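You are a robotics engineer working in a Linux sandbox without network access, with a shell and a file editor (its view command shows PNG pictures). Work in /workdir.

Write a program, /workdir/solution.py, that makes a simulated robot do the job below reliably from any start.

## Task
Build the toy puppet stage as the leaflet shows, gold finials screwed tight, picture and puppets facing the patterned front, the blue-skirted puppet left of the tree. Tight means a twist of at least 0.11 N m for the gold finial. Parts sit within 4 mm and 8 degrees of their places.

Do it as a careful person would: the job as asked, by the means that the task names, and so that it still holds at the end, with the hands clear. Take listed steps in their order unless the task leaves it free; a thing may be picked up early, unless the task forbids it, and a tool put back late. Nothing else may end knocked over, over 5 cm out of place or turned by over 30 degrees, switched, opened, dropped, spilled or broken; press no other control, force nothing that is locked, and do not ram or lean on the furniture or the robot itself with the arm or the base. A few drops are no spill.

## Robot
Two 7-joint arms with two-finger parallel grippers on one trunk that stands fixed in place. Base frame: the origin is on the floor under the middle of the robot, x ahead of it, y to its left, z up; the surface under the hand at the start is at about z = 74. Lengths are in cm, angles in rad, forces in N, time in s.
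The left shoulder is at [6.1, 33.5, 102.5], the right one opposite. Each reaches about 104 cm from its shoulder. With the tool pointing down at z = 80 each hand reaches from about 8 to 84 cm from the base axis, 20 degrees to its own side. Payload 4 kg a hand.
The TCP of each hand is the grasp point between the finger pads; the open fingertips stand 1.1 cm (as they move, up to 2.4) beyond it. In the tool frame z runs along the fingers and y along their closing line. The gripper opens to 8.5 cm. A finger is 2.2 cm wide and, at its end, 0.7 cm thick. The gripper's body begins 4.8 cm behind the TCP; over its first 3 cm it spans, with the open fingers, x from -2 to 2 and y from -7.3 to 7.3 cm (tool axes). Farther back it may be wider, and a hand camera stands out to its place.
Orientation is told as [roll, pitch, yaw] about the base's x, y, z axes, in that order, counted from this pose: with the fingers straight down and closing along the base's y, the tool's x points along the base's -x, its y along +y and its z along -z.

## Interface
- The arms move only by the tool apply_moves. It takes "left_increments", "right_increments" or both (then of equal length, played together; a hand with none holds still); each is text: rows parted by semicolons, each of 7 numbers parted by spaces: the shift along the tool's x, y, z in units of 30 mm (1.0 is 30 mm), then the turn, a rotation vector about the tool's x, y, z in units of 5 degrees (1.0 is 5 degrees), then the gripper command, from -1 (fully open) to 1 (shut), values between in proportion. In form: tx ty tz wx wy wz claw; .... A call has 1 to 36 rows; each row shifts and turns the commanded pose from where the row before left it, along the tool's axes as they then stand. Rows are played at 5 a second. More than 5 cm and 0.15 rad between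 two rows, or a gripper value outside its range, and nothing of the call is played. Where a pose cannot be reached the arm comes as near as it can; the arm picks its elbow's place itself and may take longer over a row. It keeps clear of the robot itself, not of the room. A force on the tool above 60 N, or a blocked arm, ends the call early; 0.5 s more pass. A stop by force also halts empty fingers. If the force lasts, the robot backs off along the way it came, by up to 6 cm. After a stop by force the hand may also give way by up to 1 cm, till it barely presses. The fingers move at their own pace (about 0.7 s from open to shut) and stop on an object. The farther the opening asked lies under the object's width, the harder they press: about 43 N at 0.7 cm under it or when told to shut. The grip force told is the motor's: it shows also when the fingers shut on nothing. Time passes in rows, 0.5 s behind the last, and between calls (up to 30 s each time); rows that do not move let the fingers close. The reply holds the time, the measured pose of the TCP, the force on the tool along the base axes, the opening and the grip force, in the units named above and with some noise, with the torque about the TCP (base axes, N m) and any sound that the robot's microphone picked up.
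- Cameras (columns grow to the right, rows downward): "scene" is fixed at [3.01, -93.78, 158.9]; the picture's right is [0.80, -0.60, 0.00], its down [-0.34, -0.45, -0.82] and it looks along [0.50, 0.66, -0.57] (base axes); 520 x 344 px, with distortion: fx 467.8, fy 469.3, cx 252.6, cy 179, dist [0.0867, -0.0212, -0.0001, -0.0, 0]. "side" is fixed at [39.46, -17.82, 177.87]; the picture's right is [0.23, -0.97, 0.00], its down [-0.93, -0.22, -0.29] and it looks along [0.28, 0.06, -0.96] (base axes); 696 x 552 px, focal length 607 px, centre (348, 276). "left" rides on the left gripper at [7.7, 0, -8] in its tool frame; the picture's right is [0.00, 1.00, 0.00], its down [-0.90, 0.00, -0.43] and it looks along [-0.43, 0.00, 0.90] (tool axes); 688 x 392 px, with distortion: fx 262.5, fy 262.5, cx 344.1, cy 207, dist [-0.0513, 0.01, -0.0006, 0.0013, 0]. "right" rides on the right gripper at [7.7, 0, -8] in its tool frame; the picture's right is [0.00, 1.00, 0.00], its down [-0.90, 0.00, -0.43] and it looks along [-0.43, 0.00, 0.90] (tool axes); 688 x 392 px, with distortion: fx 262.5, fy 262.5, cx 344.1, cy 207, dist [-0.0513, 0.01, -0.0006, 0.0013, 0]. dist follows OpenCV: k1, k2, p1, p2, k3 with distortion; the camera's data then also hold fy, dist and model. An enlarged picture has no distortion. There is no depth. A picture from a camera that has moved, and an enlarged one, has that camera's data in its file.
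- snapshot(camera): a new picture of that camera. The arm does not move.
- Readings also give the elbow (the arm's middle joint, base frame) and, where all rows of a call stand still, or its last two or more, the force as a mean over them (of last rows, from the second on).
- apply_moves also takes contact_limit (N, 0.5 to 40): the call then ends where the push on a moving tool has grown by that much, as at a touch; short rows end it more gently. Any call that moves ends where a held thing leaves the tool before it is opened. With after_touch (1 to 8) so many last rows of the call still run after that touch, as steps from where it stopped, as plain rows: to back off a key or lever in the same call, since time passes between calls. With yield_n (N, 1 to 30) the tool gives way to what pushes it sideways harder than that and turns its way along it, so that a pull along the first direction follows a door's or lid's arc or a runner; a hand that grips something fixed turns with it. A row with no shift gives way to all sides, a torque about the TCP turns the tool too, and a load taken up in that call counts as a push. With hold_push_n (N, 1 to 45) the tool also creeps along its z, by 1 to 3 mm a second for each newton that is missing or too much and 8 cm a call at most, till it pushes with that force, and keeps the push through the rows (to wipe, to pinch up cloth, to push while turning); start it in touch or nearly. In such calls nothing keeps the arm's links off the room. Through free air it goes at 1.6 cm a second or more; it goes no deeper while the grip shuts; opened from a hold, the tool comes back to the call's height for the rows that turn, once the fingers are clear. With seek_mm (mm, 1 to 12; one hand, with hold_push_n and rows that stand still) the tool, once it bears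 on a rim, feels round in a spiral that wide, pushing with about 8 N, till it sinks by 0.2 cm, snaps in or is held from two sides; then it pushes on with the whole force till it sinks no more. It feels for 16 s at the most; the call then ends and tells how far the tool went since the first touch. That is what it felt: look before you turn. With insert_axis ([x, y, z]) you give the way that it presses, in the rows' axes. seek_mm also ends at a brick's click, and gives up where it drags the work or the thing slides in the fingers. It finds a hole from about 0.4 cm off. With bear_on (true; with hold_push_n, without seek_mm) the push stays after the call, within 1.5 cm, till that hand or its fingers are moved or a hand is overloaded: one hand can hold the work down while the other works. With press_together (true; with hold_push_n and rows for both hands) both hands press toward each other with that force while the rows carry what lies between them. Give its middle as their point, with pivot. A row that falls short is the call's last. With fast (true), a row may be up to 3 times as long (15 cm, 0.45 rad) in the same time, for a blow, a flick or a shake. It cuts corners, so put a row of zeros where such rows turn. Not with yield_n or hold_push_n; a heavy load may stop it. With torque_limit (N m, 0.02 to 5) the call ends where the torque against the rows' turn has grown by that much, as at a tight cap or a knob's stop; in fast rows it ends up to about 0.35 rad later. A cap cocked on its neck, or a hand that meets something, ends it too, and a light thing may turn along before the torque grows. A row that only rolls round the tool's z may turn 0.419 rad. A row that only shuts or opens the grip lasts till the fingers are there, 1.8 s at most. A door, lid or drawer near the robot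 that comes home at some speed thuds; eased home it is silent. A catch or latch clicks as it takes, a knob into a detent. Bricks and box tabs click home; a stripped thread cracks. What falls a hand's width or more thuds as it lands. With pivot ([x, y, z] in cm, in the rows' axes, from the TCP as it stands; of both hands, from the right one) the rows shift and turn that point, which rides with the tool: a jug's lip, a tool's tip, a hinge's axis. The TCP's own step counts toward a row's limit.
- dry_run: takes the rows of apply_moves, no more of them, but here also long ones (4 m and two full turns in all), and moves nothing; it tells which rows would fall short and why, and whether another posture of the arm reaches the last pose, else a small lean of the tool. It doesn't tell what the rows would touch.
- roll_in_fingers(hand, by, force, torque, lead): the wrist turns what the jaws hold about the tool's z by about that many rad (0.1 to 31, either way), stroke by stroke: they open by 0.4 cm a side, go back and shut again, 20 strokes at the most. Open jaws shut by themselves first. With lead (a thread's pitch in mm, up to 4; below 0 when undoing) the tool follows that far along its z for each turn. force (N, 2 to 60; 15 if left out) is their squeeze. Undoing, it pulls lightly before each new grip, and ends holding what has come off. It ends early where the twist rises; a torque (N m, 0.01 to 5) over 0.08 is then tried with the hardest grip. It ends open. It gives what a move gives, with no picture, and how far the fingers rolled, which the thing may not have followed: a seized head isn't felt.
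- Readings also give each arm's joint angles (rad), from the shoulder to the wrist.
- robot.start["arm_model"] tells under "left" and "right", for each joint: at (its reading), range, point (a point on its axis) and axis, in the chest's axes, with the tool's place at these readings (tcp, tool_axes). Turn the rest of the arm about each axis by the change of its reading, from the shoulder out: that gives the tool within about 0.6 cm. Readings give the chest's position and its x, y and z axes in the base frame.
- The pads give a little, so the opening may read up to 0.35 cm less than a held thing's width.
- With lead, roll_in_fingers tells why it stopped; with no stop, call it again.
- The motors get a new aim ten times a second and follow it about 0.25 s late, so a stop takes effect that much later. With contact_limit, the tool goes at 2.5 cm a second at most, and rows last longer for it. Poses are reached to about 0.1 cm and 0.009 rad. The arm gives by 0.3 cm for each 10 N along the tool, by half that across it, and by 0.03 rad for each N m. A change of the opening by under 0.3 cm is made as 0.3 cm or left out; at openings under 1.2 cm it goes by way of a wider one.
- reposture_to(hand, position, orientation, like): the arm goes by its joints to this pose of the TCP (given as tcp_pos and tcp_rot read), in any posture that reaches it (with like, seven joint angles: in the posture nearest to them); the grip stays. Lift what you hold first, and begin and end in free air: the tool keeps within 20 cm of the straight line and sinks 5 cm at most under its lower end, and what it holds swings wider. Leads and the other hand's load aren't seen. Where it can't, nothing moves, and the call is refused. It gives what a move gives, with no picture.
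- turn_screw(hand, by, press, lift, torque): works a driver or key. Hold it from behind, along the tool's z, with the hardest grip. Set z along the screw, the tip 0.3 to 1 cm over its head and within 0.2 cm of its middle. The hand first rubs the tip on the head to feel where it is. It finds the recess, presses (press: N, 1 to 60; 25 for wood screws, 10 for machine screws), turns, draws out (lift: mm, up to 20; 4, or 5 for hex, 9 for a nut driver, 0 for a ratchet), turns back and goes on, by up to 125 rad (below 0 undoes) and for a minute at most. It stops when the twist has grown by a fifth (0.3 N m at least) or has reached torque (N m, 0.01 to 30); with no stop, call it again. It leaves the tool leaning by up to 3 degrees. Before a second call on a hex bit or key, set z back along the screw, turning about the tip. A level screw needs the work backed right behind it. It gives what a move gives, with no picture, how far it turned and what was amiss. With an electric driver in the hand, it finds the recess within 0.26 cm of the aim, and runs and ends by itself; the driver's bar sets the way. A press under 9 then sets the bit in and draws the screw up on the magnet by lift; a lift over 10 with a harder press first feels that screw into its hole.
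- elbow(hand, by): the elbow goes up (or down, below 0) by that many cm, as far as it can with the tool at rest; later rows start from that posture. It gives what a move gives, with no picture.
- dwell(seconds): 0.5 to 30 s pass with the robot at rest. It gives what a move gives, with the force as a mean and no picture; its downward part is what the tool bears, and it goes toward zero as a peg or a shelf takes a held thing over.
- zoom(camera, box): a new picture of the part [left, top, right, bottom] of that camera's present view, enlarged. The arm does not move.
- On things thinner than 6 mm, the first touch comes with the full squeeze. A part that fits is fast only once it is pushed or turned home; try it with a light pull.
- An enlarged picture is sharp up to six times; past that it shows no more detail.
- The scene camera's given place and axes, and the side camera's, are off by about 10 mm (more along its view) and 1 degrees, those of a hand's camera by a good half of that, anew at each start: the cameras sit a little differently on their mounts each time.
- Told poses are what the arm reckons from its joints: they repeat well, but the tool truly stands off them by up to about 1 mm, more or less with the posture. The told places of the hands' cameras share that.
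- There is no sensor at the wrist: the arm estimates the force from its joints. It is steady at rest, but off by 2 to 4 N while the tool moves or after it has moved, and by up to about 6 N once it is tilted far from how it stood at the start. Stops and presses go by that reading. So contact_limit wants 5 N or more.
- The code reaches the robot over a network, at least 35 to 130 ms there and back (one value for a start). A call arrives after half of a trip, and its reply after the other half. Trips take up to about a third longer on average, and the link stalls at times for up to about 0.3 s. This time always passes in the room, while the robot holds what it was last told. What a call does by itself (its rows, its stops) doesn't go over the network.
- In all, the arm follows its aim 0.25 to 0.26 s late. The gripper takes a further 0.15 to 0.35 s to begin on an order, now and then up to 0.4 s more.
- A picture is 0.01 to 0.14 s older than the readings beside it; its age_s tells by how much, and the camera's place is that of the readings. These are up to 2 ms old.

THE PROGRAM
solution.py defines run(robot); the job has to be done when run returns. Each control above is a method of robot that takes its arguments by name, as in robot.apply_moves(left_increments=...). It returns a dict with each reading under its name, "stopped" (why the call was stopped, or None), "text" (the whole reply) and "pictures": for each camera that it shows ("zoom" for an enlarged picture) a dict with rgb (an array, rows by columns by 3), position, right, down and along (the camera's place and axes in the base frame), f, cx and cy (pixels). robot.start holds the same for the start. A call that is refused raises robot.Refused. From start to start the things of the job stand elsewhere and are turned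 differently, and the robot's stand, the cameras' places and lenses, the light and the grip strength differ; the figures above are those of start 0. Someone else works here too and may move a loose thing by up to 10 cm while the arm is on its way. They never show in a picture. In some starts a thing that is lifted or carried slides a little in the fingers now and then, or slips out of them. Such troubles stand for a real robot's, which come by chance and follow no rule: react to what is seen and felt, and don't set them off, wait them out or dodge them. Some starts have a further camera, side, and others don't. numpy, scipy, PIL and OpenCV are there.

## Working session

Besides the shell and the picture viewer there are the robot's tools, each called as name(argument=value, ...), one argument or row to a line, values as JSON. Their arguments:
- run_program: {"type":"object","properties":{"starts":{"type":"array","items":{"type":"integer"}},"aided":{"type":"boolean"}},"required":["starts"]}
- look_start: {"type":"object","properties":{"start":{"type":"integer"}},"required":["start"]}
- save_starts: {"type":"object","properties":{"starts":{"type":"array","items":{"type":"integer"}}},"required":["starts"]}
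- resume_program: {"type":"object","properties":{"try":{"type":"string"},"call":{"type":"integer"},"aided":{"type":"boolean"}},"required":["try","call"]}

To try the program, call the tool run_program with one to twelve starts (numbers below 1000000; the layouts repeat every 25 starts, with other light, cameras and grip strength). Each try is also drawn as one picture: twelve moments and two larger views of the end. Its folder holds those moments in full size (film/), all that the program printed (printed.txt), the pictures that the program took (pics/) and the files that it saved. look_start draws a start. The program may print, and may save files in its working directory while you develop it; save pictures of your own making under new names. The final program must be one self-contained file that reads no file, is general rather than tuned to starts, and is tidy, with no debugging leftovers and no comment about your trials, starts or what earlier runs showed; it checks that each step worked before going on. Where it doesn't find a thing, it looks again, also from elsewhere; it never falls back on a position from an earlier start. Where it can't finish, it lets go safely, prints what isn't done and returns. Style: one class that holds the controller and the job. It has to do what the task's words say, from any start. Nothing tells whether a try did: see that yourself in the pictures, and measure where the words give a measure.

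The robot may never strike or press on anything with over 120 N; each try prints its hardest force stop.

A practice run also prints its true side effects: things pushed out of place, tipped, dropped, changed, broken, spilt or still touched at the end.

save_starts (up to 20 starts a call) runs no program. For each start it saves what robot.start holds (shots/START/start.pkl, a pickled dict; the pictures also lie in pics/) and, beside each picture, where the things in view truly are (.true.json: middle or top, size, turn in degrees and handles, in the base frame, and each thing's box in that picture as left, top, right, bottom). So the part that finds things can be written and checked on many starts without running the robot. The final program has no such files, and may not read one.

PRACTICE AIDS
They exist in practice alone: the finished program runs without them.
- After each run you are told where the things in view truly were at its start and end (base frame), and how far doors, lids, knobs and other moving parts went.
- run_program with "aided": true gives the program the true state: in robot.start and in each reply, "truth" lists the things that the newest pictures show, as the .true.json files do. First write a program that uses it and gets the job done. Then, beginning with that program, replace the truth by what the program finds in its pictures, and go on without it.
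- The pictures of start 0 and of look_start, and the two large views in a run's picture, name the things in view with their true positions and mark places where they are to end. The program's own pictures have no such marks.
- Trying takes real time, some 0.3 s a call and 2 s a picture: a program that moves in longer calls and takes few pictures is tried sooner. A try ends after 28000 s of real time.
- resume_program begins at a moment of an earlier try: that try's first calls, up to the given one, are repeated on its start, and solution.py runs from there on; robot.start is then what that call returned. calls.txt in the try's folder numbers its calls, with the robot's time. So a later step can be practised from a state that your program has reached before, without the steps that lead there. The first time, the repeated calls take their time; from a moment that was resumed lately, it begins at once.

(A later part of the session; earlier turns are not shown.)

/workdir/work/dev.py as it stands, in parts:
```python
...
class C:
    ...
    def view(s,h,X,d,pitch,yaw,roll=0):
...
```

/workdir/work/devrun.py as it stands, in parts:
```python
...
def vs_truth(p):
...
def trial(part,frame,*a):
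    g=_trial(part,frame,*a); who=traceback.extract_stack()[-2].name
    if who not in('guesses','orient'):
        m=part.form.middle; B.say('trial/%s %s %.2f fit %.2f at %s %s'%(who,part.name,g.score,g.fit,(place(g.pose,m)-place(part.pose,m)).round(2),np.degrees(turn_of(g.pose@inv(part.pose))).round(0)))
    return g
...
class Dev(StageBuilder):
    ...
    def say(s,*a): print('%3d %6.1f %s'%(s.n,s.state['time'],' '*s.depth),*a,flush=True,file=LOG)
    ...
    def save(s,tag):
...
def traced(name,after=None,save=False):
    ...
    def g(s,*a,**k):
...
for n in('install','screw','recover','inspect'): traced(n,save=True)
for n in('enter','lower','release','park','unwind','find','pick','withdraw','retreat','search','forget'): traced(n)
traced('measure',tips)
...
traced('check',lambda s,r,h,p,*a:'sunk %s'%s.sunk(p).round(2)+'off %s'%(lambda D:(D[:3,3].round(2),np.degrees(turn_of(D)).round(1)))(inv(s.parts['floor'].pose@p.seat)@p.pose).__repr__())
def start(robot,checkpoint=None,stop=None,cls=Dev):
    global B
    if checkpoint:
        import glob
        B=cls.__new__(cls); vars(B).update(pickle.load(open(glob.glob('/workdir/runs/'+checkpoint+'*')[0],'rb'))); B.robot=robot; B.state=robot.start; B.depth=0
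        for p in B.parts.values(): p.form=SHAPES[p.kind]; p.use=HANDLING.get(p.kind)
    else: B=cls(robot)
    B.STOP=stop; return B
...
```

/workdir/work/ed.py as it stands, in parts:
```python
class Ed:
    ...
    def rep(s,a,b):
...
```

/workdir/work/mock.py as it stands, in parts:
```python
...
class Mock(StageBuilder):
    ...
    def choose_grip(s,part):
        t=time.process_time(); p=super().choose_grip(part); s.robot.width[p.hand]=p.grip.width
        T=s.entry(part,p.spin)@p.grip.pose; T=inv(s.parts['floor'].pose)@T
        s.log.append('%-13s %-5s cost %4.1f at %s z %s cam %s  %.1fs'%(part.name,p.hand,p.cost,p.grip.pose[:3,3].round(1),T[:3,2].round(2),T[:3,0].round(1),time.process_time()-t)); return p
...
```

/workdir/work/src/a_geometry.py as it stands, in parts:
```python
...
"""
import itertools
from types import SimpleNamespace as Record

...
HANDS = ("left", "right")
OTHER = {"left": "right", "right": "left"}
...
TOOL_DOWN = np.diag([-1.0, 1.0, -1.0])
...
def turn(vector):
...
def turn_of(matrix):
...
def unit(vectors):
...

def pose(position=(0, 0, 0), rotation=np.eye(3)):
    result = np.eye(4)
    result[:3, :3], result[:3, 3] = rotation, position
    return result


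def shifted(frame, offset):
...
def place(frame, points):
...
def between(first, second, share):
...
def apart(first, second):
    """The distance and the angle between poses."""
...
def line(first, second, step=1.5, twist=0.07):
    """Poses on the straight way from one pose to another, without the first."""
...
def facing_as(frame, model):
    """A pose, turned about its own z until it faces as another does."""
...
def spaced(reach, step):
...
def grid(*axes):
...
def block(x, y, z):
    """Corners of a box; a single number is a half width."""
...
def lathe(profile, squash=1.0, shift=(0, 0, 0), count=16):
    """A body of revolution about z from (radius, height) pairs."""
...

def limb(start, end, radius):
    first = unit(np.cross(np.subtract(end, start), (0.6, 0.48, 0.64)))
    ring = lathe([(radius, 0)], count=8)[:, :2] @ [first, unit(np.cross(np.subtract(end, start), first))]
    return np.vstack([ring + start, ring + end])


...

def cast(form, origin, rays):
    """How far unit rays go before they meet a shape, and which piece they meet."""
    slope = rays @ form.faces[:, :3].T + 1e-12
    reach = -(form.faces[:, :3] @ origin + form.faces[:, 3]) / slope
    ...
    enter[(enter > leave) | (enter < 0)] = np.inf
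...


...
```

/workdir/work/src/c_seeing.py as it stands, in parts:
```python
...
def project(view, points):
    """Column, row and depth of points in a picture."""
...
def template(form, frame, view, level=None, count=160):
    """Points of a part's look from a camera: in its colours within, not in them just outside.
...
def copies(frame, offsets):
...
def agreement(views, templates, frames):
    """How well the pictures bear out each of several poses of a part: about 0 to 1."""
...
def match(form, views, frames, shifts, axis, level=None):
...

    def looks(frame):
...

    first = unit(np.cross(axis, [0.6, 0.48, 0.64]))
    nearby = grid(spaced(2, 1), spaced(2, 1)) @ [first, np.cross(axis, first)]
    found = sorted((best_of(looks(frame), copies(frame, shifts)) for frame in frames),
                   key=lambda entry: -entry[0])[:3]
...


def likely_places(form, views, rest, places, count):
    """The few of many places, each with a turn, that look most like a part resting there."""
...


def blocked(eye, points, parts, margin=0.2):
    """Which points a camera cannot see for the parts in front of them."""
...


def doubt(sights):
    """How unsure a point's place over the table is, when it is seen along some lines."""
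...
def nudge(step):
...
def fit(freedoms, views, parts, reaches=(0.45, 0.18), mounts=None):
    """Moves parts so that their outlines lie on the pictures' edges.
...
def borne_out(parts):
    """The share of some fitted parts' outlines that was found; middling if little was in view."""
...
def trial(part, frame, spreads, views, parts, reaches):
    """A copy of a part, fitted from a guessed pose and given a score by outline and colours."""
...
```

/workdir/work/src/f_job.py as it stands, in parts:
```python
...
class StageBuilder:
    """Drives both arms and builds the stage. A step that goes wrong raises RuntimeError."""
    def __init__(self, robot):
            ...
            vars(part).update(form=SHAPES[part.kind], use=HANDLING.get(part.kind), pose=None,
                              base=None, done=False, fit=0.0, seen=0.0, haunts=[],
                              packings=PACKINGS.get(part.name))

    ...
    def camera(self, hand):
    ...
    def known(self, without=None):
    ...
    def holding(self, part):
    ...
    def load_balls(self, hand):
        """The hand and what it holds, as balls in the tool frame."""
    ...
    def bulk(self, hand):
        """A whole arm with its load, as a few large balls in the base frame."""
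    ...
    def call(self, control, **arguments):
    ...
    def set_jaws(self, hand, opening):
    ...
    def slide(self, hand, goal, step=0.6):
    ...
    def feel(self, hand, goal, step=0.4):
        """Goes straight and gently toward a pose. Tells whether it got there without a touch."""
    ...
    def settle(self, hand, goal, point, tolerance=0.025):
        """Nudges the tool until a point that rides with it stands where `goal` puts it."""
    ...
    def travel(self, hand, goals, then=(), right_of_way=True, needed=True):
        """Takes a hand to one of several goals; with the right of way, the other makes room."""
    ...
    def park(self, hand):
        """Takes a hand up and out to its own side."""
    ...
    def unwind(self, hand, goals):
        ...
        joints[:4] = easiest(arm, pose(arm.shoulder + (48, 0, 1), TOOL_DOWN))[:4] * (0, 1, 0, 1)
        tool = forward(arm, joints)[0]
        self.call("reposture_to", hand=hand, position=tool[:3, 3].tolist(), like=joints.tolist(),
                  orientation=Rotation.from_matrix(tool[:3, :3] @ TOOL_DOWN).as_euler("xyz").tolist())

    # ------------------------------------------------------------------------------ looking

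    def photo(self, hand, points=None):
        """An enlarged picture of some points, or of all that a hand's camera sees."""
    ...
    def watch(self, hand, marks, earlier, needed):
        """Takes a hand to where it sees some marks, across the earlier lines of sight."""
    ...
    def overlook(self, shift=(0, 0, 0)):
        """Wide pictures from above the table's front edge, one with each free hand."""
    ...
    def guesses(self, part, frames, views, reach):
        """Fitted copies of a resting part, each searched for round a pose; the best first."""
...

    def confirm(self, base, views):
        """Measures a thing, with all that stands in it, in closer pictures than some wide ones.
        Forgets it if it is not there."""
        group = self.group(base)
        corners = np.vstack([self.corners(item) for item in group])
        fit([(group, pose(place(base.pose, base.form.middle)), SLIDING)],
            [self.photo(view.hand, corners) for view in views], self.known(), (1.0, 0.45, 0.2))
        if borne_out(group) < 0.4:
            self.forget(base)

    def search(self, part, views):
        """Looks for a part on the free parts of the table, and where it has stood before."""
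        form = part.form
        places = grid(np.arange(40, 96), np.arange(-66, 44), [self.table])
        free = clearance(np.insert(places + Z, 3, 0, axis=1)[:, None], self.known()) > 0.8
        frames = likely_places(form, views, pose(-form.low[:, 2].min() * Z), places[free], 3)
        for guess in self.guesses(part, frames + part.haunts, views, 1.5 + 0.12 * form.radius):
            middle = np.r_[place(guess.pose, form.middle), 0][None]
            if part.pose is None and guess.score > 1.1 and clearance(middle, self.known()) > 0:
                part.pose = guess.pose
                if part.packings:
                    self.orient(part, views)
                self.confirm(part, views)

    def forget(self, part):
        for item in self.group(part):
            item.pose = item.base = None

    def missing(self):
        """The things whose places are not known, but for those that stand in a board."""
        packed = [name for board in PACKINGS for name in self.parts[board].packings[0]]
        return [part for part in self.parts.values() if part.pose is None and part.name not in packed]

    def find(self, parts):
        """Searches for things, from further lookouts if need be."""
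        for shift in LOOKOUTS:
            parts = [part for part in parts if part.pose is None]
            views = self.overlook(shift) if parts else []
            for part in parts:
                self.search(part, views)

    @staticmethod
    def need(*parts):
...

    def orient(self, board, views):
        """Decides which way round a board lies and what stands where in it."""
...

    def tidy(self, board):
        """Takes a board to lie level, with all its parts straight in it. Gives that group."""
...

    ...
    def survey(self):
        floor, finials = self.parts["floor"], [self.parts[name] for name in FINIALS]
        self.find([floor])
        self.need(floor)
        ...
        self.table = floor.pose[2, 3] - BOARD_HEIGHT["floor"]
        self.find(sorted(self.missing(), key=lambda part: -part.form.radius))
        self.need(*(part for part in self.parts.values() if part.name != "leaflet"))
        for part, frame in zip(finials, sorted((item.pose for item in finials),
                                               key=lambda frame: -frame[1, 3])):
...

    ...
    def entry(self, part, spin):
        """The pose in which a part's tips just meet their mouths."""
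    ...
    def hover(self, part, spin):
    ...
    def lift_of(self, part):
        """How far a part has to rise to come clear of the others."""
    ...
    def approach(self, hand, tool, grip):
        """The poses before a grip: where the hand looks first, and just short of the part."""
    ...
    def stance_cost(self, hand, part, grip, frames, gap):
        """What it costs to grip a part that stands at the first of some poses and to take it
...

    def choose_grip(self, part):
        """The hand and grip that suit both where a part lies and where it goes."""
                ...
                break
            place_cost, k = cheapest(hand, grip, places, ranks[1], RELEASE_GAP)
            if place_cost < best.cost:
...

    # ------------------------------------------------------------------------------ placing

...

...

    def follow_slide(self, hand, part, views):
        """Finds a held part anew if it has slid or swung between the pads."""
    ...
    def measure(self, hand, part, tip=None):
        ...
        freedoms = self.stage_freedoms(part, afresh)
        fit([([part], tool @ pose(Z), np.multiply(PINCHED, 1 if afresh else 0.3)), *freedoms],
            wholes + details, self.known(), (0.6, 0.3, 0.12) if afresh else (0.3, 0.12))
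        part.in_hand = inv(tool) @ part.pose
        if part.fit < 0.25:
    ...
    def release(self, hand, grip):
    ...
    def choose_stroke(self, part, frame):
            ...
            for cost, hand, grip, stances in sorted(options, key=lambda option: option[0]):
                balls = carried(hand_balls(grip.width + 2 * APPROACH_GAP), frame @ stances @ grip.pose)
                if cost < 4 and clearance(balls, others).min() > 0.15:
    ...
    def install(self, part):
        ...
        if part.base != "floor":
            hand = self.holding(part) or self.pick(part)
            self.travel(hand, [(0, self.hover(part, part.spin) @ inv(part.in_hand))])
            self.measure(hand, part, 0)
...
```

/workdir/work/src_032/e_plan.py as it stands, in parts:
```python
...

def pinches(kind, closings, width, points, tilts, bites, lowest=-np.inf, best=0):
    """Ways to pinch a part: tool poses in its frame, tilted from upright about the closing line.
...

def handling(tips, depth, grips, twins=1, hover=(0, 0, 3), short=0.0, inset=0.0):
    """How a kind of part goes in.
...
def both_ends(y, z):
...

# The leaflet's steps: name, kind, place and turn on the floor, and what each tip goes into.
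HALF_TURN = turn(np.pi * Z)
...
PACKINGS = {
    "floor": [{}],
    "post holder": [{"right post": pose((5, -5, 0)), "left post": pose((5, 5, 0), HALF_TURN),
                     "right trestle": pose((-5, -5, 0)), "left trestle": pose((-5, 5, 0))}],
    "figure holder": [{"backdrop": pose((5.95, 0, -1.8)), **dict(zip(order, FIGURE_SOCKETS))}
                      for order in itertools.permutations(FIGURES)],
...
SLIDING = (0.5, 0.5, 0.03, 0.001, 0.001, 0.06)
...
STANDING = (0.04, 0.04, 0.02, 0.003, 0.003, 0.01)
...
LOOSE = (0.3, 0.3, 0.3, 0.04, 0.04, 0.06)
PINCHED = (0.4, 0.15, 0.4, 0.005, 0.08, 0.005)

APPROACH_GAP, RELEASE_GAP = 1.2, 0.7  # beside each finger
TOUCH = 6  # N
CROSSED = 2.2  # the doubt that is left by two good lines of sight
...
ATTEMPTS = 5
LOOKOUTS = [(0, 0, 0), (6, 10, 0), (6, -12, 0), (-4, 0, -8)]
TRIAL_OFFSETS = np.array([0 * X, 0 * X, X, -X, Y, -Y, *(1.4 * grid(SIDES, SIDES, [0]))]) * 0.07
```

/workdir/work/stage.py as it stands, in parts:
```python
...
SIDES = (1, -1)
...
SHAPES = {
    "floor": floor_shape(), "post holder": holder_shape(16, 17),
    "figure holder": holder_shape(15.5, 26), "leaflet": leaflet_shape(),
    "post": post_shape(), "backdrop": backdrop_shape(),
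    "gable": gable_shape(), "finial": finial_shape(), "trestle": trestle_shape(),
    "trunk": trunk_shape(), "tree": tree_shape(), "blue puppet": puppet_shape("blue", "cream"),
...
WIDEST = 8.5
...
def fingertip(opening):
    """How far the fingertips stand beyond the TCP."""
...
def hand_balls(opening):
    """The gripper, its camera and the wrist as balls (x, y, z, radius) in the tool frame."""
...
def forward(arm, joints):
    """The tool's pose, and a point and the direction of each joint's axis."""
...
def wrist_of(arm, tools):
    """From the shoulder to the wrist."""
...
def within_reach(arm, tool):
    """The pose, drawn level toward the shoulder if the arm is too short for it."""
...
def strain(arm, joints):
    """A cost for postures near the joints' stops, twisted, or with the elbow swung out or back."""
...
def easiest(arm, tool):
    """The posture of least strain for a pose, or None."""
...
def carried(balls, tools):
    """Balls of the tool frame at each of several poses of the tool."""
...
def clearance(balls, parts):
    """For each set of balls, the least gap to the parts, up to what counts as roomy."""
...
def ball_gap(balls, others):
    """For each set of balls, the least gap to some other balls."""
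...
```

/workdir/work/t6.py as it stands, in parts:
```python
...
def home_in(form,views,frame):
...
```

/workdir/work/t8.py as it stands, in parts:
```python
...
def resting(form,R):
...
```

```bash
cd /workdir/work && export OMP_NUM_THREADS=1 OPENBLAS_NUM_THREADS=1 && python - <<'E'
from ed import Ed
with Ed('src/a_geometry.py') as e:
    e.rep('''def limb(start, end, radius):
    first = unit(np.cross(np.subtract(end, start), (0.6, 0.48, 0.64)))
    ring = lathe([(radius, 0)], count=8)[:, :2] @ [first, unit(np.cross(np.subtract(end, start), first))]
''','''def limb(start, end, radius):
    ring = lathe([(radius, 0)], count=8)[:, :2] @ square_to(np.subtract(end, start))
''')
    e.rep('''def pose(position''','''def square_to(axis):
    """Two directions at right angles to an axis and to each other."""
    first = np.cross(axis, (0.6, 0.48, 0.64))
    return unit(np.array([first, np.cross(axis, first)]))


def pose(position''')
    e.rep('''def cast(form''','''def resting(form, rotation):
    """The pose of a turned shape that rests on the height 0, with its middle over the origin."""
    lowest = ((form.corners - form.middle) @ rotation[2]).min()
    return pose(-lowest * Z, rotation) @ pose(-form.middle)


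def cast(form''')
with Ed('src/c_seeing.py') as e:
    e.rep('''    first = unit(np.cross(axis, [0.6, 0.48, 0.64]))
    nearby = grid(spaced(2, 1), spaced(2, 1)) @ [first, np.cross(axis, first)]
''','''    nearby = grid(spaced(2, 1), spaced(2, 1)) @ square_to(axis)
''')
    e.between('def likely_places','def blocked','''def home_in(form, views, frame):
    """Improves a rough pose in all six freedoms, by the pictures' colours alone."""
    draws = np.random.default_rng(0).normal(size=(6, 300, 6)) * np.repeat([1, 1.5 / form.radius], 3)
    for steps in draws * np.geomspace(1, 0.2, 6)[:, None, None]:
        centred, looks = frame @ pose(form.middle), [template(form, frame, view) for view in views]
        trials = centred @ np.array([nudge(step) for step in steps]) @ pose(-form.middle)
        step = steps[np.argsort(-agreement(views, looks, trials))[:8]].mean(0)
        frame = centred @ nudge(step) @ pose(-form.middle)
    return frame


def heat_map(form, views, rest, places):
    """The turns of a resting part, and how well each suits the pictures at each of many places."""
    middle, yaws = places.mean(0), np.linspace(0, 2 * np.pi, form.turns, endpoint=False)
    frames, heat = [pose(rotation=turn(yaw * Z)) @ resting(form, rest) for yaw in yaws], []
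    for frame in frames:
        looks = [template(form, shifted(frame, middle), view, None, 50) for view in views]
        heat.append(agreement(views, looks, copies(frame, places)))
    return frames, np.array(heat)


def likely_places(form, views, rest, places, count):
    """The few of many places, each with a turn, that look most like a part resting there."""
    (frames, heat), peaks = heat_map(form, views, rest, places), []
    for _ in range(count):
        k, best = np.unravel_index(heat.argmax(), heat.shape)
        peaks.append(shifted(frames[k], places[best]))
        heat[:, norm(places - places[best], axis=1) < 4 + 0.3 * form.radius] = -9
    return peaks


def likely_turns(form, views, rests, places):
    """The ways in which a part may well lie near a known place."""
    options = [(row.max(), shifted(frame, places[row.argmax()])) for rest in rests
               for frame, row in zip(*heat_map(form, views, rest, places))]
    options.sort(key=lambda option: -option[0])
    return [frame for score, frame in options[:24] if score >= options[0][0] - 0.15]


def masked(view, parts):
    """A picture without the places that some parts take up in it."""
    cover = view.cover.copy()
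    for part in parts:
        column, row, depth = project(view, place(part.pose, part.form.corners))
        if depth.min() > 2:
            cv2.fillConvexPoly(cover, cv2.convexHull(np.int32(np.c_[column, row] + 0.5)), 0)
    return Record(**{**vars(view), "cover": cover})


''')
with Ed('src/e_plan.py') as e:
    e.between('def pinches(','def handling(','''def pinch(kind, tip, along, across, width, gap, cost):
    """A grip with the fingertips at a point of a part. gap is the room beside each open finger."""
    rotation = np.c_[np.cross(across, along), across, along]
    depth = 30 - cast(SHAPES[kind], tip - 30 * along, along[None])[0][0]
    return Record(pose=pose(tip - fingertip(width) * along, rotation), depth=np.clip(depth, 3, 8),
                  width=width, gap=gap, cost=cost)


def pinches(kind, closings, width, points, tilts, bites, lowest=-np.inf, best=0):
    """Ways to pinch a standing part, tilted from upright about the closing line.

    The fingertips reach a bite beyond a point, but no lower than `lowest`. The first closing
    line, point and bite and the tilt `best` are liked most.
    """
    grips = []
    for (c, closing), (p, point), (b, bite), tilt, side in itertools.product(
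            enumerate(closings), enumerate(np.array(points, float)), enumerate(bites),
            sorted({*tilts, *np.negative(tilts)}), SIDES):
        angle = np.radians(tilt)
        along = turn(angle * closing) @ -Z
        if abs(tilt) < 80:
            bite = min(bite, (point[2] - lowest - 1.1 * abs(np.sin(angle))) / np.cos(angle))
        grips.append(pinch(kind, point + bite * along, along, side * closing, width, 1.2,
                           abs(abs(tilt) - best) / 15 + c + 0.4 * p + 0.5 * b))
    return grips


def spare_pinches(part, frame, others):
    """Ways to pinch a fallen part from above, each as deep as the things round it allow."""
    down, bites, grips = -frame[2, :3], np.arange(1.5, -0.25, -0.1), []
    for k, (closing, width, point) in enumerate(FALLEN[part.kind].handles):
        closing = unit(np.cross(down, Z + 0.001 * X)) if closing is None else closing
        if abs(closing @ down) > 0.6:
            continue
        straight = unit(down - closing * (closing @ down))
        balls = np.vstack([hand_balls(width + more) for more in (0, 2 * SMALL_GAP)])
        for tilt, side in itertools.product(np.radians(spaced(70, 10)), SIDES):
            along = turn(tilt * closing) @ straight
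            tool = pinch(part.kind, point, along, side * closing, width, 0, 0).pose
            tools = copies(tool, bites[:, None] * along)
            free = ((clearance(carried(balls, frame @ tools), others) > 0.16)
                    & (clearance(carried(hand_balls(width + 0.5), tools),
                                 [Record(form=part.form, pose=np.eye(4))]) > 0))
            if free.any():
                bite = bites[free.argmax()]
                grips.append(pinch(part.kind, point + bite * along, along, side * closing, width,
                                   SMALL_GAP, 2 + 0.3 * k + tilt ** 2 + 2 * max(0.8 - bite, 0)))
    return grips


''')
    e.rep('''# The leaflet's steps''','''
def toppled(tilt, axis=Y, rolls=1, about_axis=Z):
    return [turn(np.radians(tilt) * axis) @ turn(k * 2 * np.pi / rolls * about_axis)
            for k in range(rolls)]


def fallen(rests, *handles):
    """The turns in which a fallen part may rest, and its handles: closing line, width and points.
    A round part has no closing line of its own."""
    return Record(rests=rests, round=handles[0][0] is None,
                  handles=[(closing, width, np.array(point, float))
                           for closing, width, points in handles for point in points])


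def heights(*levels):
    return [level * Z for level in levels]


FALLEN_PUPPET = fallen(toppled(93, rolls=8), (None, 1.85, heights(6.7)), (None, 2.55, heights(1.1)))
FALLEN = {
    "post": fallen(toppled(90, rolls=4), *((closing, 2.0, heights(7.5, 10, 5, 12.5, 2.5))
                                           for closing in (X, Y))),
    "backdrop": fallen(toppled(0) + toppled(90, rolls=2), (X, 0.5, both_ends(10, 7.4))),
    "gable": fallen(toppled(0) + toppled(92), (Z, 1.6, both_ends(10.3, 0.8) + both_ends(12, 0.8))),
    "finial": fallen(toppled(0) + toppled(90), (None, 2.5, heights(0.9))),
    "trestle": fallen(toppled(90, X) + toppled(90) + toppled(180), (X, 4.4, heights(1.6)),
                      (Y, 1.4, heights(1.2))),
    "trunk": fallen(toppled(0, rolls=8, about_axis=Y), *(
        (closing, width, [0 * Y, *both_ends(3.5, 0), *both_ends(7, 0)])
        for closing, width in ((X, 3.3), (Z, 2.8)))),
    "tree": fallen(toppled(90), (Y, 5.6, heights(2.9))),
    "blue puppet": FALLEN_PUPPET, "red puppet": FALLEN_PUPPET,
}

# The leaflet's steps''')
    e.rep('''APPROACH_GAP, RELEASE_GAP = 1.2, 0.7  # beside each finger
''','''SMALL_GAP = 0.7  # beside each finger, where there is little room
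AWKWARD = 9  # the cost of a grip that is better handed over
LEVELS = np.array([0, 1.2, 2.3])  # on the table, against a board and on it
''')
    e.rep('''PINCHED = (''','''LYING = (0.5, 0.5, 0.15, 0.02, 0.02, 0.3)
LEANING = (0.5, 0.5, 0.5, 0.15, 0.15, 0.15)
ROLLING = (0.001, 0.001, 0.001, 0.001, 0.001, 0.12)
PINCHED = (''')
with Ed('src/f_job.py') as e:
    e.s=e.s.replace('RELEASE_GAP','SMALL_GAP')
    e.rep('''base=None, done=False, fit=0.0, seen=0.0, haunts=[],''','''base=None, done=False, fallen=False, fit=0.0, seen=0.0, haunts=[],''')
    e.between('''        tool = forward(arm, joints)[0]
        self.call("reposture_to"''','''    # ------------------------------------------------------------------------------ looking''','''        start, obstacles = self.joints(hand), self.known(self.held[hand]) + self.room
        shares = np.linspace(0, 1, int(np.abs((joints - start) * (*[4] * 6, 1)).max()) + 2)[1:, None]
        for rearing in (0, 0.3, 0.6):
            trail = start + shares * (joints - start)
            trail[:, 1:2] -= rearing * np.sin(np.pi * shares)
            tools = [forward(arm, posture)[0] for posture in trail]
            balls = carried(self.load_balls(hand), tools)
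            if min(*clearance(balls, obstacles), *ball_gap(balls, self.bulk(OTHER[hand]))) > 3:
                break
        else:
            raise RuntimeError(f"the {hand} arm has no room to turn")
        for posture, tool in zip(trail, tools):
            angles = Rotation.from_matrix(tool[:3, :3] @ TOOL_DOWN).as_euler("xyz")
            with contextlib.suppress(self.robot.Refused):
                self.call("reposture_to", hand=hand, position=tool[:3, 3].tolist(),
                          orientation=angles.tolist(), like=posture.tolist())

''')
    e.between('''    def confirm(self''','''    def forget(self''','''    def confirm(self, base, views):
        """Measures a thing, with all that stands in it, in closer pictures than some wide ones.
        Forgets it if it is not there."""
        group = self.group(base)
        corners = np.vstack([self.corners(item) for item in group])
        views = [self.photo(view.hand, corners) for view in views]
        fit([(group, pose(place(base.pose, base.form.middle)), SLIDING)], views, self.known(),
            (1.0, 0.45, 0.2))
        if borne_out(group) < 0.4:
            self.forget(base)
        elif len(base.packings or ()) > 1:
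            self.arrange(base, views, 1, 0)

    def free_places(self, levels):
        """Where a thing may rest: on the bare table or, higher up, close to something else."""
        places = grid(np.arange(40, 96), np.arange(-70, 44), self.table + levels)
        gaps = clearance(np.insert(places + Z, 3, 0, axis=1)[:, None], self.known())
        return places[(gaps > 0.8) & ((places[:, 2] == self.table) | (gaps < 3))]

    def vacant(self, guess):
        return clearance(np.r_[place(guess.pose, guess.form.middle), 0][None], self.known()) > 0

    def search(self, part, views):
        """Looks for a thing that stands on the table."""
        frames = likely_places(part.form, views, np.eye(3), self.free_places(LEVELS[:1]), 3)
        for guess in self.guesses(part, frames, views, 1.5 + 0.12 * part.form.radius):
            if part.pose is None and guess.score > 1.1 and self.vacant(guess):
                part.pose = guess.pose
                if part.packings:
                    self.arrange(part, views, 4, 3)
                self.confirm(part, views)

    def rummage(self, part, views):
        """Looks for a part that may have fallen: in any turn, on the boards and in its sockets."""
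        views = [masked(view, [item for item in self.known() if item.use]) for view in views]
        places, tried = self.free_places(LEVELS), []
        frames = [frame for rest in FALLEN[part.kind].rests
                  for frame in likely_places(part.form, views, rest, places, 2)]
        for guess in self.guesses(part, frames + part.haunts, views, 1.5):
            middle = place(guess.pose, part.form.middle)
            if (part.pose is None and guess.score > 0.6 and len(tried) < 3 and self.vacant(guess)
                    and all(norm(middle - place_tried) > 4 for place_tried in tried)):
                tried.append(middle)
                self.examine(part, guess.pose)

    def close_views(self, part, frame):
        """Pictures of a place where a part may lie, from above and from two sides."""
        middle, sights = place(frame, part.form.middle), []
        round_it = middle + block(part.form.radius + 1, part.form.radius + 1, 2)
        hands = sorted((hand for hand in HANDS if not self.held[hand]),
                       key=lambda hand: norm(self.arms[hand].shoulder - middle))
        views = [self.photo(hand, round_it) for hand in hands]
        marks = middle + (place(frame, part.form.skin) - middle) * 0.7
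        for hand in hands[:1] * 2 + hands[1:]:
            if doubt(sights) > CROSSED and self.watch(hand, marks, sights, False):
                views.append(self.photo(hand, round_it))
                sights.append(unit(self.camera(hand)[:3, 3] - middle))
        return views

    def examine(self, part, frame):
        """Decides whether a fallen part lies near a pose, and which way up and round."""
        form, views, others = part.form, self.close_views(part, frame), self.known()
        middle, found = place(frame, form.middle), []
        places = middle * (1, 1, 0) + grid(spaced(2.5, 0.5), spaced(2.5, 0.5), self.table + LEVELS)
        starts = likely_turns(form, views, FALLEN[part.kind].rests, places) + [frame]
        for start, leaning in itertools.product(starts, (False, True)):
            start = home_in(form, views, start) if leaning else start
            freedom = pose(place(start, form.middle)), LEANING if leaning else LYING
            guess = trial(part, start, freedom, views, others, (0.6, 0.3, 0.15))
            found.append(((guess.fit - 0.45 - 0.02 * leaning) * guess.seen, guess))
        best = max(found, key=lambda entry: entry[0])[1]
        if best.fit > 0.5 and best.score > 0.9 and self.vacant(best):
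            part.pose, part.fallen = best.pose, True

''')
    e.rep('''    def find(self, parts):
        """Searches for things, from further lookouts if need be."""
        for shift in LOOKOUTS:
            parts = [part for part in parts if part.pose is None]
            views = self.overlook(shift) if parts else []
            for part in parts:
                self.search(part, views)
''','''    def find(self, parts, method):
        """Searches for things, large ones first, from further lookouts if need be."""
        for shift in LOOKOUTS:
            parts = [part for part in parts if part.pose is None]
            views = self.overlook(shift) if parts else []
            for part in sorted(parts, key=lambda part: -part.form.radius):
                method(part, views)
''')
    e.between('''    def orient(self''','''    def tidy(self''','''    def arrange(self, board, views, quarters, reach):
        """Decides which way round a board lies, just where, and what stands where in it."""
        shifts, options = grid(spaced(reach, 0.33), spaced(reach, 0.33), [0]), []

        def heat(part, frame, level=None):
            looks = [template(part.form, frame, view, level) for view in views]
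            return agreement(views, looks, copies(frame, shifts))

        for quarter in range(quarters):
            frame = board.pose @ pose(rotation=turn(quarter * np.pi / 2 * Z))
            own = heat(board, frame) + 0.02 * frame[0, 0]
            for packing in board.packings:
                total = own + sum(heat(self.parts[name], frame @ socket, frame[2, 3])
                                  for name, socket in packing.items())
                options.append((total.max(), shifted(frame, shifts[total.argmax()]), packing))
        _, board.pose, best = max(options, key=lambda option: option[0])
        board.packings.sort(key=lambda packing: packing is not best)
        self.tidy(board)

''')
    e.rep('''packings=PACKINGS.get(part.name))''','''packings=[dict(packing) for packing in PACKINGS.get(part.name, ())])''')
    e.rep('len(base.packings or ()) > 1','len(base.packings) > 1')
    e.rep('self.find([floor])','self.find([floor], self.search)')
    e.rep('''        self.find(sorted(self.missing(), key=lambda part: -part.form.radius))
        self.need(*''','''        self.find(self.missing(), self.search)
        self.need(*''')
    e.rep('''        self.find(sorted(self.missing(), key=lambda part: -part.form.radius))

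    def persist''','''        self.find([part for part in self.missing() if not part.use], self.search)
        self.find([part for part in self.missing() if part.use], self.rummage)

    def persist''')
    e.between('''    def choose_grip(self''','''    # ------------------------------------------------------------------------------ placing''','''    def ranked(self, hand, grip, stances):
        """The stances that are within an arm's reach with a grip, by the least that they cost."""
        arm, found = self.arms[hand], []
        for stance in stances:
            spans = norm(wrist_of(arm, np.array(stance.frames) @ grip.pose), axis=1)
            if 27 < spans.min() and spans.max() < arm.reach:
                found.append((stance.cost + 0.8 * max(spans.max() - arm.reach + 3, 0), stance))
        return sorted(found, key=lambda entry: entry[0])

    def cheapest(self, hand, part, grip, stances, gap):
        """The cost of the best of some stances for a grip, and that stance."""
        best, choice = np.inf, None
        for cost, stance in self.ranked(hand, grip, stances):
            if cost < best - 0.3:
                cost += self.stance_cost(hand, part, grip, stance.frames, gap)
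                best, choice = (cost, stance) if cost < best else (best, choice)
        return best, choice

    def pick_stances(self, part):
        """The turns in which a part can be taken as standing, each with its lift."""
        lift, twins = self.lift_of(part), part.use.twins
        picks = [(0.0, part.pose @ pose(rotation=turn(k * 2 * np.pi / twins * Z)))
                 for k in range(twins)]
        if twins == 2 and not part.fallen:
            picks = [(3.0 * (frame[0, 0] < 0), frame) for _, frame in picks]
        if part.kind == "backdrop" and part.base:
            picks.append((6.0, part.pose @ pose(rotation=turn(-0.05 * Y))))
        return [Record(cost=cost, frames=[frame, shifted(frame, lift)]) for cost, frame in picks]

    def place_stances(self, part):
        """The turns in which a part can go in, each seated, just above that and hovering."""
        use, stances = part.use, []
        for spin in np.arange(use.twins if use.twins > 2 else 1) * 2 * np.pi / use.twins:
            frames = [shifted(self.entry(part, spin), rise * Z) for rise in (use.short - use.depth, 0.8)]
            stances.append(Record(cost=0.0, spin=spin, frames=[*frames, self.hover(part, spin)]))
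        return stances

    def choose_grip(self, part):
        """The hand and grip that suit both where a part lies and where it goes, or else one
        from which the other hand can take it over."""
        picks, places, grips = self.pick_stances(part), self.place_stances(part), part.use.grips
        if part.fallen:
            for pick in picks[:2 if part.use.twins == 2 else 1]:
                grips = grips + spare_pinches(part, pick.frames[0], self.known(part) + self.room)
        options = []
        for hand, grip in itertools.product(HANDS, grips):
            ranks = self.ranked(hand, grip, picks), self.ranked(hand, grip, places)
            if ranks[0] and (ranks[1] or part.fallen):
                least = grip.cost + sum(rank[0][0] for rank in ranks if rank)
                options.append((least, hand, grip))
        best = Record(cost=np.inf)
        for least, hand, grip in sorted(options, key=lambda option: option[0]):
            if least > best.cost - 0.3:
                break
            cost, pick = self.cheapest(hand, part, grip, picks, grip.gap)
            if grip.cost + cost < best.cost:
                onward = self.cheapest(hand, part, grip, places, SMALL_GAP)[0]
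                if part.fallen and onward > AWKWARD:
                    onward = AWKWARD + self.choose_takeover(OTHER[hand], part, grip)[0]
                if grip.cost + cost + onward < best.cost:
                    best = Record(cost=grip.cost + cost + onward, hand=hand, grip=grip,
                                  stance=inv(part.pose) @ pick.frames[0])
        if best.cost == np.inf:
            raise RuntimeError(f"no grip suits the {part.name}")
        return best

    def spot(self, hand, part):
        """Measures a part before the hand that is about to take it."""
        base, before, giver = self.parts[part.base or part.name], part.pose, self.holding(part)
        middle, corners = place(before, part.form.middle), self.corners(part)
        views = [self.photo(hand, np.vstack([corners + 3 * side for side in (X, -X, Y, -Y)]))]
        if giver:
            views.append(self.photo(giver, corners))
            self.follow_slide(giver, part, views)
            freedoms = self.held_freedoms(giver, part, 1)
        elif part.base:
            views.append(self.photo(hand, self.corners(base)))
            freedoms = [(self.group(base), base.pose, SLIDING), ([part], before, STANDING)]
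        else:
            part.pose = self.guesses(part, [before], views, 3)[0].pose
            freedoms = [([part], pose(middle), SLIDING)]
        fit(freedoms, views, self.known(), (1.0, 0.4, 0.15))
        if giver:
            part.in_hand = inv(self.tool(giver)) @ part.pose
        elif part.use.twins > 2:
            part.pose = facing_as(part.pose, before)
        if borne_out(self.group(base)) < 0.35 or borne_out([part]) < 0.25:
            self.forget(base)
            raise RuntimeError(f"the {part.name} is not where it was")
        if norm(place(part.pose, part.form.middle) - middle) > 1.5:
            raise RuntimeError(f"the {part.name} was moved")

    def reach_for(self, hand, part, grip, stance, then=()):
        """Brings the open fingers round a part, looking twice on the way."""
        def goal():
            return part.pose @ stance @ grip.pose

        self.jaws[hand] = grip.width + 2 * grip.gap
        far, near = self.approach(hand, goal(), grip)
        self.travel(hand, [(0, far)], [*line(far, near), *line(near, goal()), *then],
                    right_of_way=not self.holding(part))
        self.spot(hand, part)
        self.slide(hand, self.approach(hand, goal(), grip)[1], 1.2)
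        self.spot(hand, part)
        self.slide(hand, self.approach(hand, goal(), grip)[1])
        if not self.feel(hand, goal(), 0.5):
            raise RuntimeError(f"the fingers met something on the way to the {part.name}")
        self.settle(hand, goal(), goal()[:3, 3], 0.06)
        if np.dot(apart(self.tool(hand), goal()), (1, 5)) > 0.7:
            raise RuntimeError(f"the {hand} hand falls short of the {part.name}")
        return goal()

    def grasp(self, hand, part, grip, stance):
        """Closes a hand on a part."""
        goal = self.reach_for(hand, part, grip, stance)
        offset = inv(self.tool(hand)) @ goal
        self.set_jaws(hand, 0)
        if abs(self.state[hand + "_opening"] - grip.width) > 0.4:
            self.set_jaws(hand, grip.width + 2 * grip.gap)
            raise RuntimeError(f"the fingers did not close on the {part.name}")
        part.in_hand = nudge(np.r_[offset[:3, 3] * (1, 0, 1), turn_of(offset) * Y]) @ inv(grip.pose)
        self.held, part.grip = {hand: part, OTHER[hand]: None}, grip

    def pick(self, part):
        """Takes a part and lifts it clear. Gives the hand that holds it."""
        plan, lift = self.choose_grip(part), self.lift_of(part)
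        self.grasp(plan.hand, part, plan.grip, plan.stance)
        if part.base:
            board = self.parts[part.base]
            socket = board.packings[0][part.name]
            board.packings = [packing for packing in board.packings if packing.pop(part.name) is socket]
        part.base, part.haunts = None, [part.pose, self.parts["floor"].pose @ part.seat]
        self.slide(plan.hand, within_reach(self.arms[plan.hand], shifted(self.tool(plan.hand), lift)))
        return plan.hand

    # ------------------------------------------------------------------------- handing over

    def choose_takeover(self, hand, part, first):
        """The cost of the best grip for placing a part that a first grip leaves room for, and it."""
        def swept(grip, gap):
            balls = np.vstack([hand_balls(grip.width + more) for more in (0, 2 * gap)])
            return carried(balls, [grip.pose @ pose(-back * Z) for back in (0, 1.5, 3, 6)])

        giving, places, best = swept(first, SMALL_GAP), self.place_stances(part), (np.inf, None)
        for grip in sorted(part.use.grips, key=lambda grip: grip.cost):
            if grip.cost < best[0] - 0.3 and self.ranked(hand, grip, places):
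                taking = swept(grip, grip.gap)
                room = min(*ball_gap(taking, giving[0]), *ball_gap(giving, taking[0]))
                if room > 0.5 and first.pose[:3, 2] @ grip.pose[:3, 2] < 0.5:
                    cost = grip.cost + max(2.5 - room, 0)
                    cost += self.cheapest(hand, part, grip, places, SMALL_GAP)[0]
                    best = (cost, grip) if cost < best[0] else best
        return best

    def meetings(self, giver, part, grip):
        """Poses of a hand in which the other can take a part from it, with what each costs."""
        taker, goals = OTHER[giver], []
        hands = {giver: inv(part.in_hand), taker: grip.pose}
        for k, rotation in enumerate(Rotation.random(2000, random_state=0).as_matrix()):
            frame = pose(MEETING_PLACES[k % len(MEETING_PLACES)], rotation) @ pose(-part.form.middle)
            tools = {hand: np.array([frame @ hands[hand] @ pose(-back * Z) for back in (0, 12)])
                     for hand in HANDS}
            wrists = [wrist_of(self.arms[hand], tools[hand]) for hand in HANDS]
            spans, ahead = norm(wrists, axis=2), np.min(wrists, (0, 1))[0]
            crossing = tools["left"][0, 1, 2] - tools["right"][0, 1, 2]
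            if spans.min() < 32 or spans.max() > self.arms[giver].reach - 3 or ahead < 8 or crossing > -0.6:
                continue
            joints = [easiest(self.arms[hand], tool) for hand in HANDS for tool in tools[hand]]
            balls = np.vstack([carried(hand_balls(WIDEST)[::3], tools[hand]) for hand in HANDS])
            if (all(posture is not None for posture in joints)
                    and clearance(balls, self.known(part) + self.room).min() > 3):
                cost = sum(strain(self.arms[hand], np.array(pair)).max()
                           for hand, pair in zip(HANDS, (joints[:2], joints[2:])))
                goals.append((3 * cost, tools[giver][0]))
        return goals

    def hand_over(self, giver, part):
        """Passes a part to the other hand, in a grip that suits its place. Gives that hand."""
        taker, first = OTHER[giver], part.grip
        grip = self.choose_takeover(taker, part, Record(**{**vars(first), "pose": inv(part.in_hand)}))[1]
        if grip is None:
            raise RuntimeError(f"the {taker} hand has no room to take the {part.name} over")
        grip = Record(**{**vars(grip), "depth": grip.depth + 3})
        self.park(taker)
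        self.travel(giver, self.meetings(giver, part, grip))
        self.grasp(taker, part, grip, np.eye(4))
        self.release(giver, first)
        part.grip.depth -= 3
        return taker

''')
    e.rep('''    def follow_slide(self''','''    def held_freedoms(self, hand, part, share):
        """How a held part may have shifted between the pads, and rolled if it is round."""
        freedoms = [([part], self.tool(hand) @ pose(Z), np.multiply(PINCHED, share))]
        if part.fallen and FALLEN[part.kind].round:
            freedoms.append(([part], part.pose, np.multiply(ROLLING, share)))
        return freedoms

    def follow_slide(self''')
    e.rep('''        fit([([part], tool @ pose(Z), np.multiply(PINCHED, 1 if afresh else 0.3)), *freedoms],
            wholes + details, self.known(), (0.6, 0.3, 0.12) if afresh else (0.3, 0.12))
''','''        fit(self.held_freedoms(hand, part, 1 if afresh else 0.3) + freedoms, wholes + details,
            self.known(), (0.6, 0.3, 0.12) if afresh else (0.3, 0.12))
''')
    e.rep('''hand_balls(grip.width + 2 * APPROACH_GAP), frame''','''hand_balls(grip.width + 2 * grip.gap), frame''')
    e.rep('''            hand = self.holding(part) or self.pick(part)
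''','''            hand, places = self.holding(part) or self.pick(part), self.place_stances(part)
            if part.fallen and self.cheapest(hand, part, part.grip, places, SMALL_GAP)[0] > AWKWARD + 1:
                hand = self.hand_over(hand, part)
            part.spin = (self.cheapest(hand, part, part.grip, places, SMALL_GAP)[1] or places[0]).spin
''')
with Ed('src/a_geometry.py') as e:
    e.rep('import itertools\n','import contextlib\nimport itertools\n')
with Ed('src/e_plan.py') as e:
    e.rep('LOOKOUTS = [','MEETING_PLACES = grid((42, 50, 57), (-12, 0, 12), (102, 112))\nLOOKOUTS = [')
with Ed('mock.py') as e:
    e.rep('''        T=s.entry(part,p.spin)@p.grip.pose;''','''        T=s.entry(part,0)@p.grip.pose;''')
with Ed('devrun.py') as e:
    e.rep("'search','forget')","'search','forget','rummage','hand_over','close_views')")
    e.rep("if who not in('guesses','orient'):","if who=='examine': B.trials.append(g)\n    elif who!='guesses':")
    e.rep("def start(robot,","""_ex=StageBuilder.examine
def examine(s,part,frame):
    s.trials=[]; n0=s.n; s.save('examine_'+part.name); s.depth+=1
    try: _ex(s,part,frame)
    finally: s.depth-=1
    G=sorted(s.trials,key=lambda g:-(g.fit-.45)*g.seen); D=[]; s.trials=[]
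    for x in G:
        if all(apart(x.pose,y.pose)[1]>.5 if part.kind!='finial' else x.pose[:3,2]@y.pose[:3,2]<.9 for y in D): D.append(x)
    s.say('examine',part.name,'views %d-%d'%(n0+1,s.n),'n',len(G),'FOUND' if part.pose is not None else 'no',vs_truth(part),' | '.join('%.1f %.2f %.2f t%.0f'%((x.fit-.45)*x.seen,x.fit,x.score,np.degrees(np.arccos(np.clip(x.pose[2,2],-1,1)))) for x in D[:3]))
    pickle.dump(dict(frame=frame,views=s.last_views,pose=part.pose,truth=s.truth,best=G[0].pose),open('views/e%03d.pkl'%n0,'wb'))
Dev.examine=examine
_cv=Dev.close_views
def close_views(s,*a):
    V=_cv(s,*a); s.last_views=[v.n for v in V]; return V
Dev.close_views=close_views
traced('choose_takeover',None) if False else None
def start(robot,""")
E
sh mk.sh; (python mock.py "range(0,12)" > o1.txt &  python mock.py "range(12,25)" > o2.txt; wait); cut -c1-200 o1.txt o2.txt
```

```text
0 sim 1122 s, calls 420 pics 273 cpu 21 strain 2.6 elbows 9 reps 0 12  
1 sim 1144 s, calls 420 pics 272 cpu 19 strain 3.4 elbows 16 reps 0 12  
2 sim 1168 s, calls 415 pics 270 cpu 19 strain 2.6 elbows 10 reps 5 12  
3 sim 1340 s, calls 418 pics 273 cpu 20 strain 2.9 elbows 14 reps 13 12  
4 sim 1183 s, calls 420 pics 271 cpu 19 strain 2.5 elbows 11 reps 3 12  
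5 sim 1168 s, calls 419 pics 274 cpu 19 strain 2.5 elbows 8 reps 4 12  
   TROUBLE the left arm has no room to turn unwind<travel<overlook<inspect<persist
   TROUBLE the left arm has no room to turn unwind<travel<overlook<recover<persist
   TROUBLE the left arm has no room to turn unwind<travel<overlook<recover<persist
   TROUBLE the left arm has no room to turn unwind<travel<overlook<recover<persist
   TROUBLE the left arm has no room to turn unwind<travel<overlook<recover<persist
6 sim 1243 s, calls 433 pics 268 cpu 22 strain 10.8 elbows 10 reps 5 12  
7 sim 1090 s, calls 415 pics 278 cpu 21 strain 3.4 elbows 14 reps 0 12  
8 sim 1359 s, calls 418 pics 272 cpu 21 strain 3.6 elbows 8 reps 16 12  
   TROUBLE the left arm has no room to turn unwind<travel<overlook<inspect<persist
   TROUBLE the left arm has no room to turn unwind<travel<overlook<recover<persist
   TROUBLE the left arm has no room to turn unwind<travel<overlook<recover<persist
   TROUBLE the left arm has no room to turn unwind<travel<overlook<recover<persist
   TROUBLE the left arm has no room to turn unwind<travel<overlook<recover<persist
9 sim 1181 s, calls 437 pics 271 cpu 24 strain 11.6 elbows 13 reps 0 12  
10 sim 1183 s, calls 427 pics 272 cpu 22 strain 3.3 elbows 19 reps 0 12  
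   !! falls short right [ 0.251  1.108  0.216  0.15  -0.66   1.753 -2.096]
   !! falls short right [ 0.251  1.108  0.216  0.15  -0.66   1.753 -2.096]
   !! falls short right [ 0.251  1.108  0.216  0.15  -0.66   1.753 -2.096]
   !! falls short right [ 0.251  1.108  0.216  0.15  -0.66   1.753 -2.096]
   !! falls short right [ 0.251  1.108  0.216  0.15  -0.66   1.753 -2.096]
11 sim 1164 s, calls 434 pics 270 cpu 21 strain 2.5 elbows 15 reps 0 12  
   !! falls short right [ 0.26   1.104  0.41   0.15  -0.849  1.756 -2.09 ]
   !! falls short right [ 0.26   1.104  0.41   0.15  -0.849  1.756 -2.09 ]
   !! falls short right [ 0.26   1.104  0.41   0.15  -0.849  1.756 -2.09 ]
   !! falls short right [ 0.26   1.104  0.41   0.15  -0.849  1.756 -2.09 ]
   !! falls short right [ 0.26   1.104  0.41   0.15  -0.849  1.756 -2.09 ]
12 sim 1159 s, calls 433 pics 272 cpu 21 strain 3.3 elbows 11 reps 0 12  
13 sim 1179 s, calls 419 pics 275 cpu 21 strain 2.6 elbows 10 reps 3 12  
14 sim 1108 s, calls 415 pics 269 cpu 18 strain 2.5 elbows 8 reps 0 12  
15 sim 1317 s, calls 411 pics 271 cpu 20 strain 3.3 elbows 9 reps 17 12  
16 sim 1093 s, calls 415 pics 276 cpu 19 strain 3.7 elbows 7 reps 0 12  
17 sim 1113 s, calls 416 pics 266 cpu 18 strain 2.5 elbows 13 reps 0 12  
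18 sim 1154 s, calls 416 pics 270 cpu 20 strain 2.7 elbows 11 reps 3 12  
19 sim 1269 s, calls 415 pics 271 cpu 17 strain 2.6 elbows 6 reps 12 12  
   !! falls short right [ 0.197  1.094 -0.05   0.15  -0.254  1.905  1.098]
   !! falls short right [ 0.197  1.094 -0.05   0.15  -0.254  1.905  1.098]
   !! falls short right [ 0.197  1.094 -0.05   0.15  -0.254  1.905  1.098]
   !! falls short right [ 0.197  1.094 -0.05   0.15  -0.254  1.905  1.098]
   !! falls short right [ 0.197  1.094 -0.05   0.15  -0.254  1.905  1.098]
   !! falls short right [ 0.197  1.079  0.     0.15  -0.302  1.881  1.105]
   !! falls short right [ 0.197  1.079  0.     0.15  -0.302  1.881  1.105]
   !! falls short right [ 0.197  1.079  0.     0.15  -0.302  1.881  1.105]
   !! falls short right [ 0.197  1.079  0.     0.15  -0.302  1.881  1.105]
   !! falls short right [ 0.197  1.079  0.     0.15  -0.302  1.881  1.105]
20 sim 1368 s, calls 441 pics 290 cpu 20 strain 2.6 elbows 15 reps 13 12  
21 sim 1160 s, calls 414 pics 269 cpu 20 strain 3.3 elbows 12 reps 4 12  
22 sim 1154 s, calls 416 pics 274 cpu 22 strain 3.3 elbows 11 reps 3 12  
   TROUBLE the left arm has no room to turn unwind<travel<overlook<inspect<persist
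   TROUBLE the left arm has no room to turn unwind<travel<overlook<recover<persist
   TROUBLE the left arm has no room to turn unwind<travel<overlook<recover<persist
   TROUBLE the left arm has no room to turn unwind<travel<overlook<recover<persist
   TROUBLE the left arm has no room to turn unwind<travel<overlook<recover<persist
23 sim 1177 s, calls 431 pics 273 cpu 23 strain 10.8 elbows 16 reps 0 12  
24 sim 1320 s, calls 414 pics 273 cpu 18 strain 2.6 elbows 9 reps 16 12  
```

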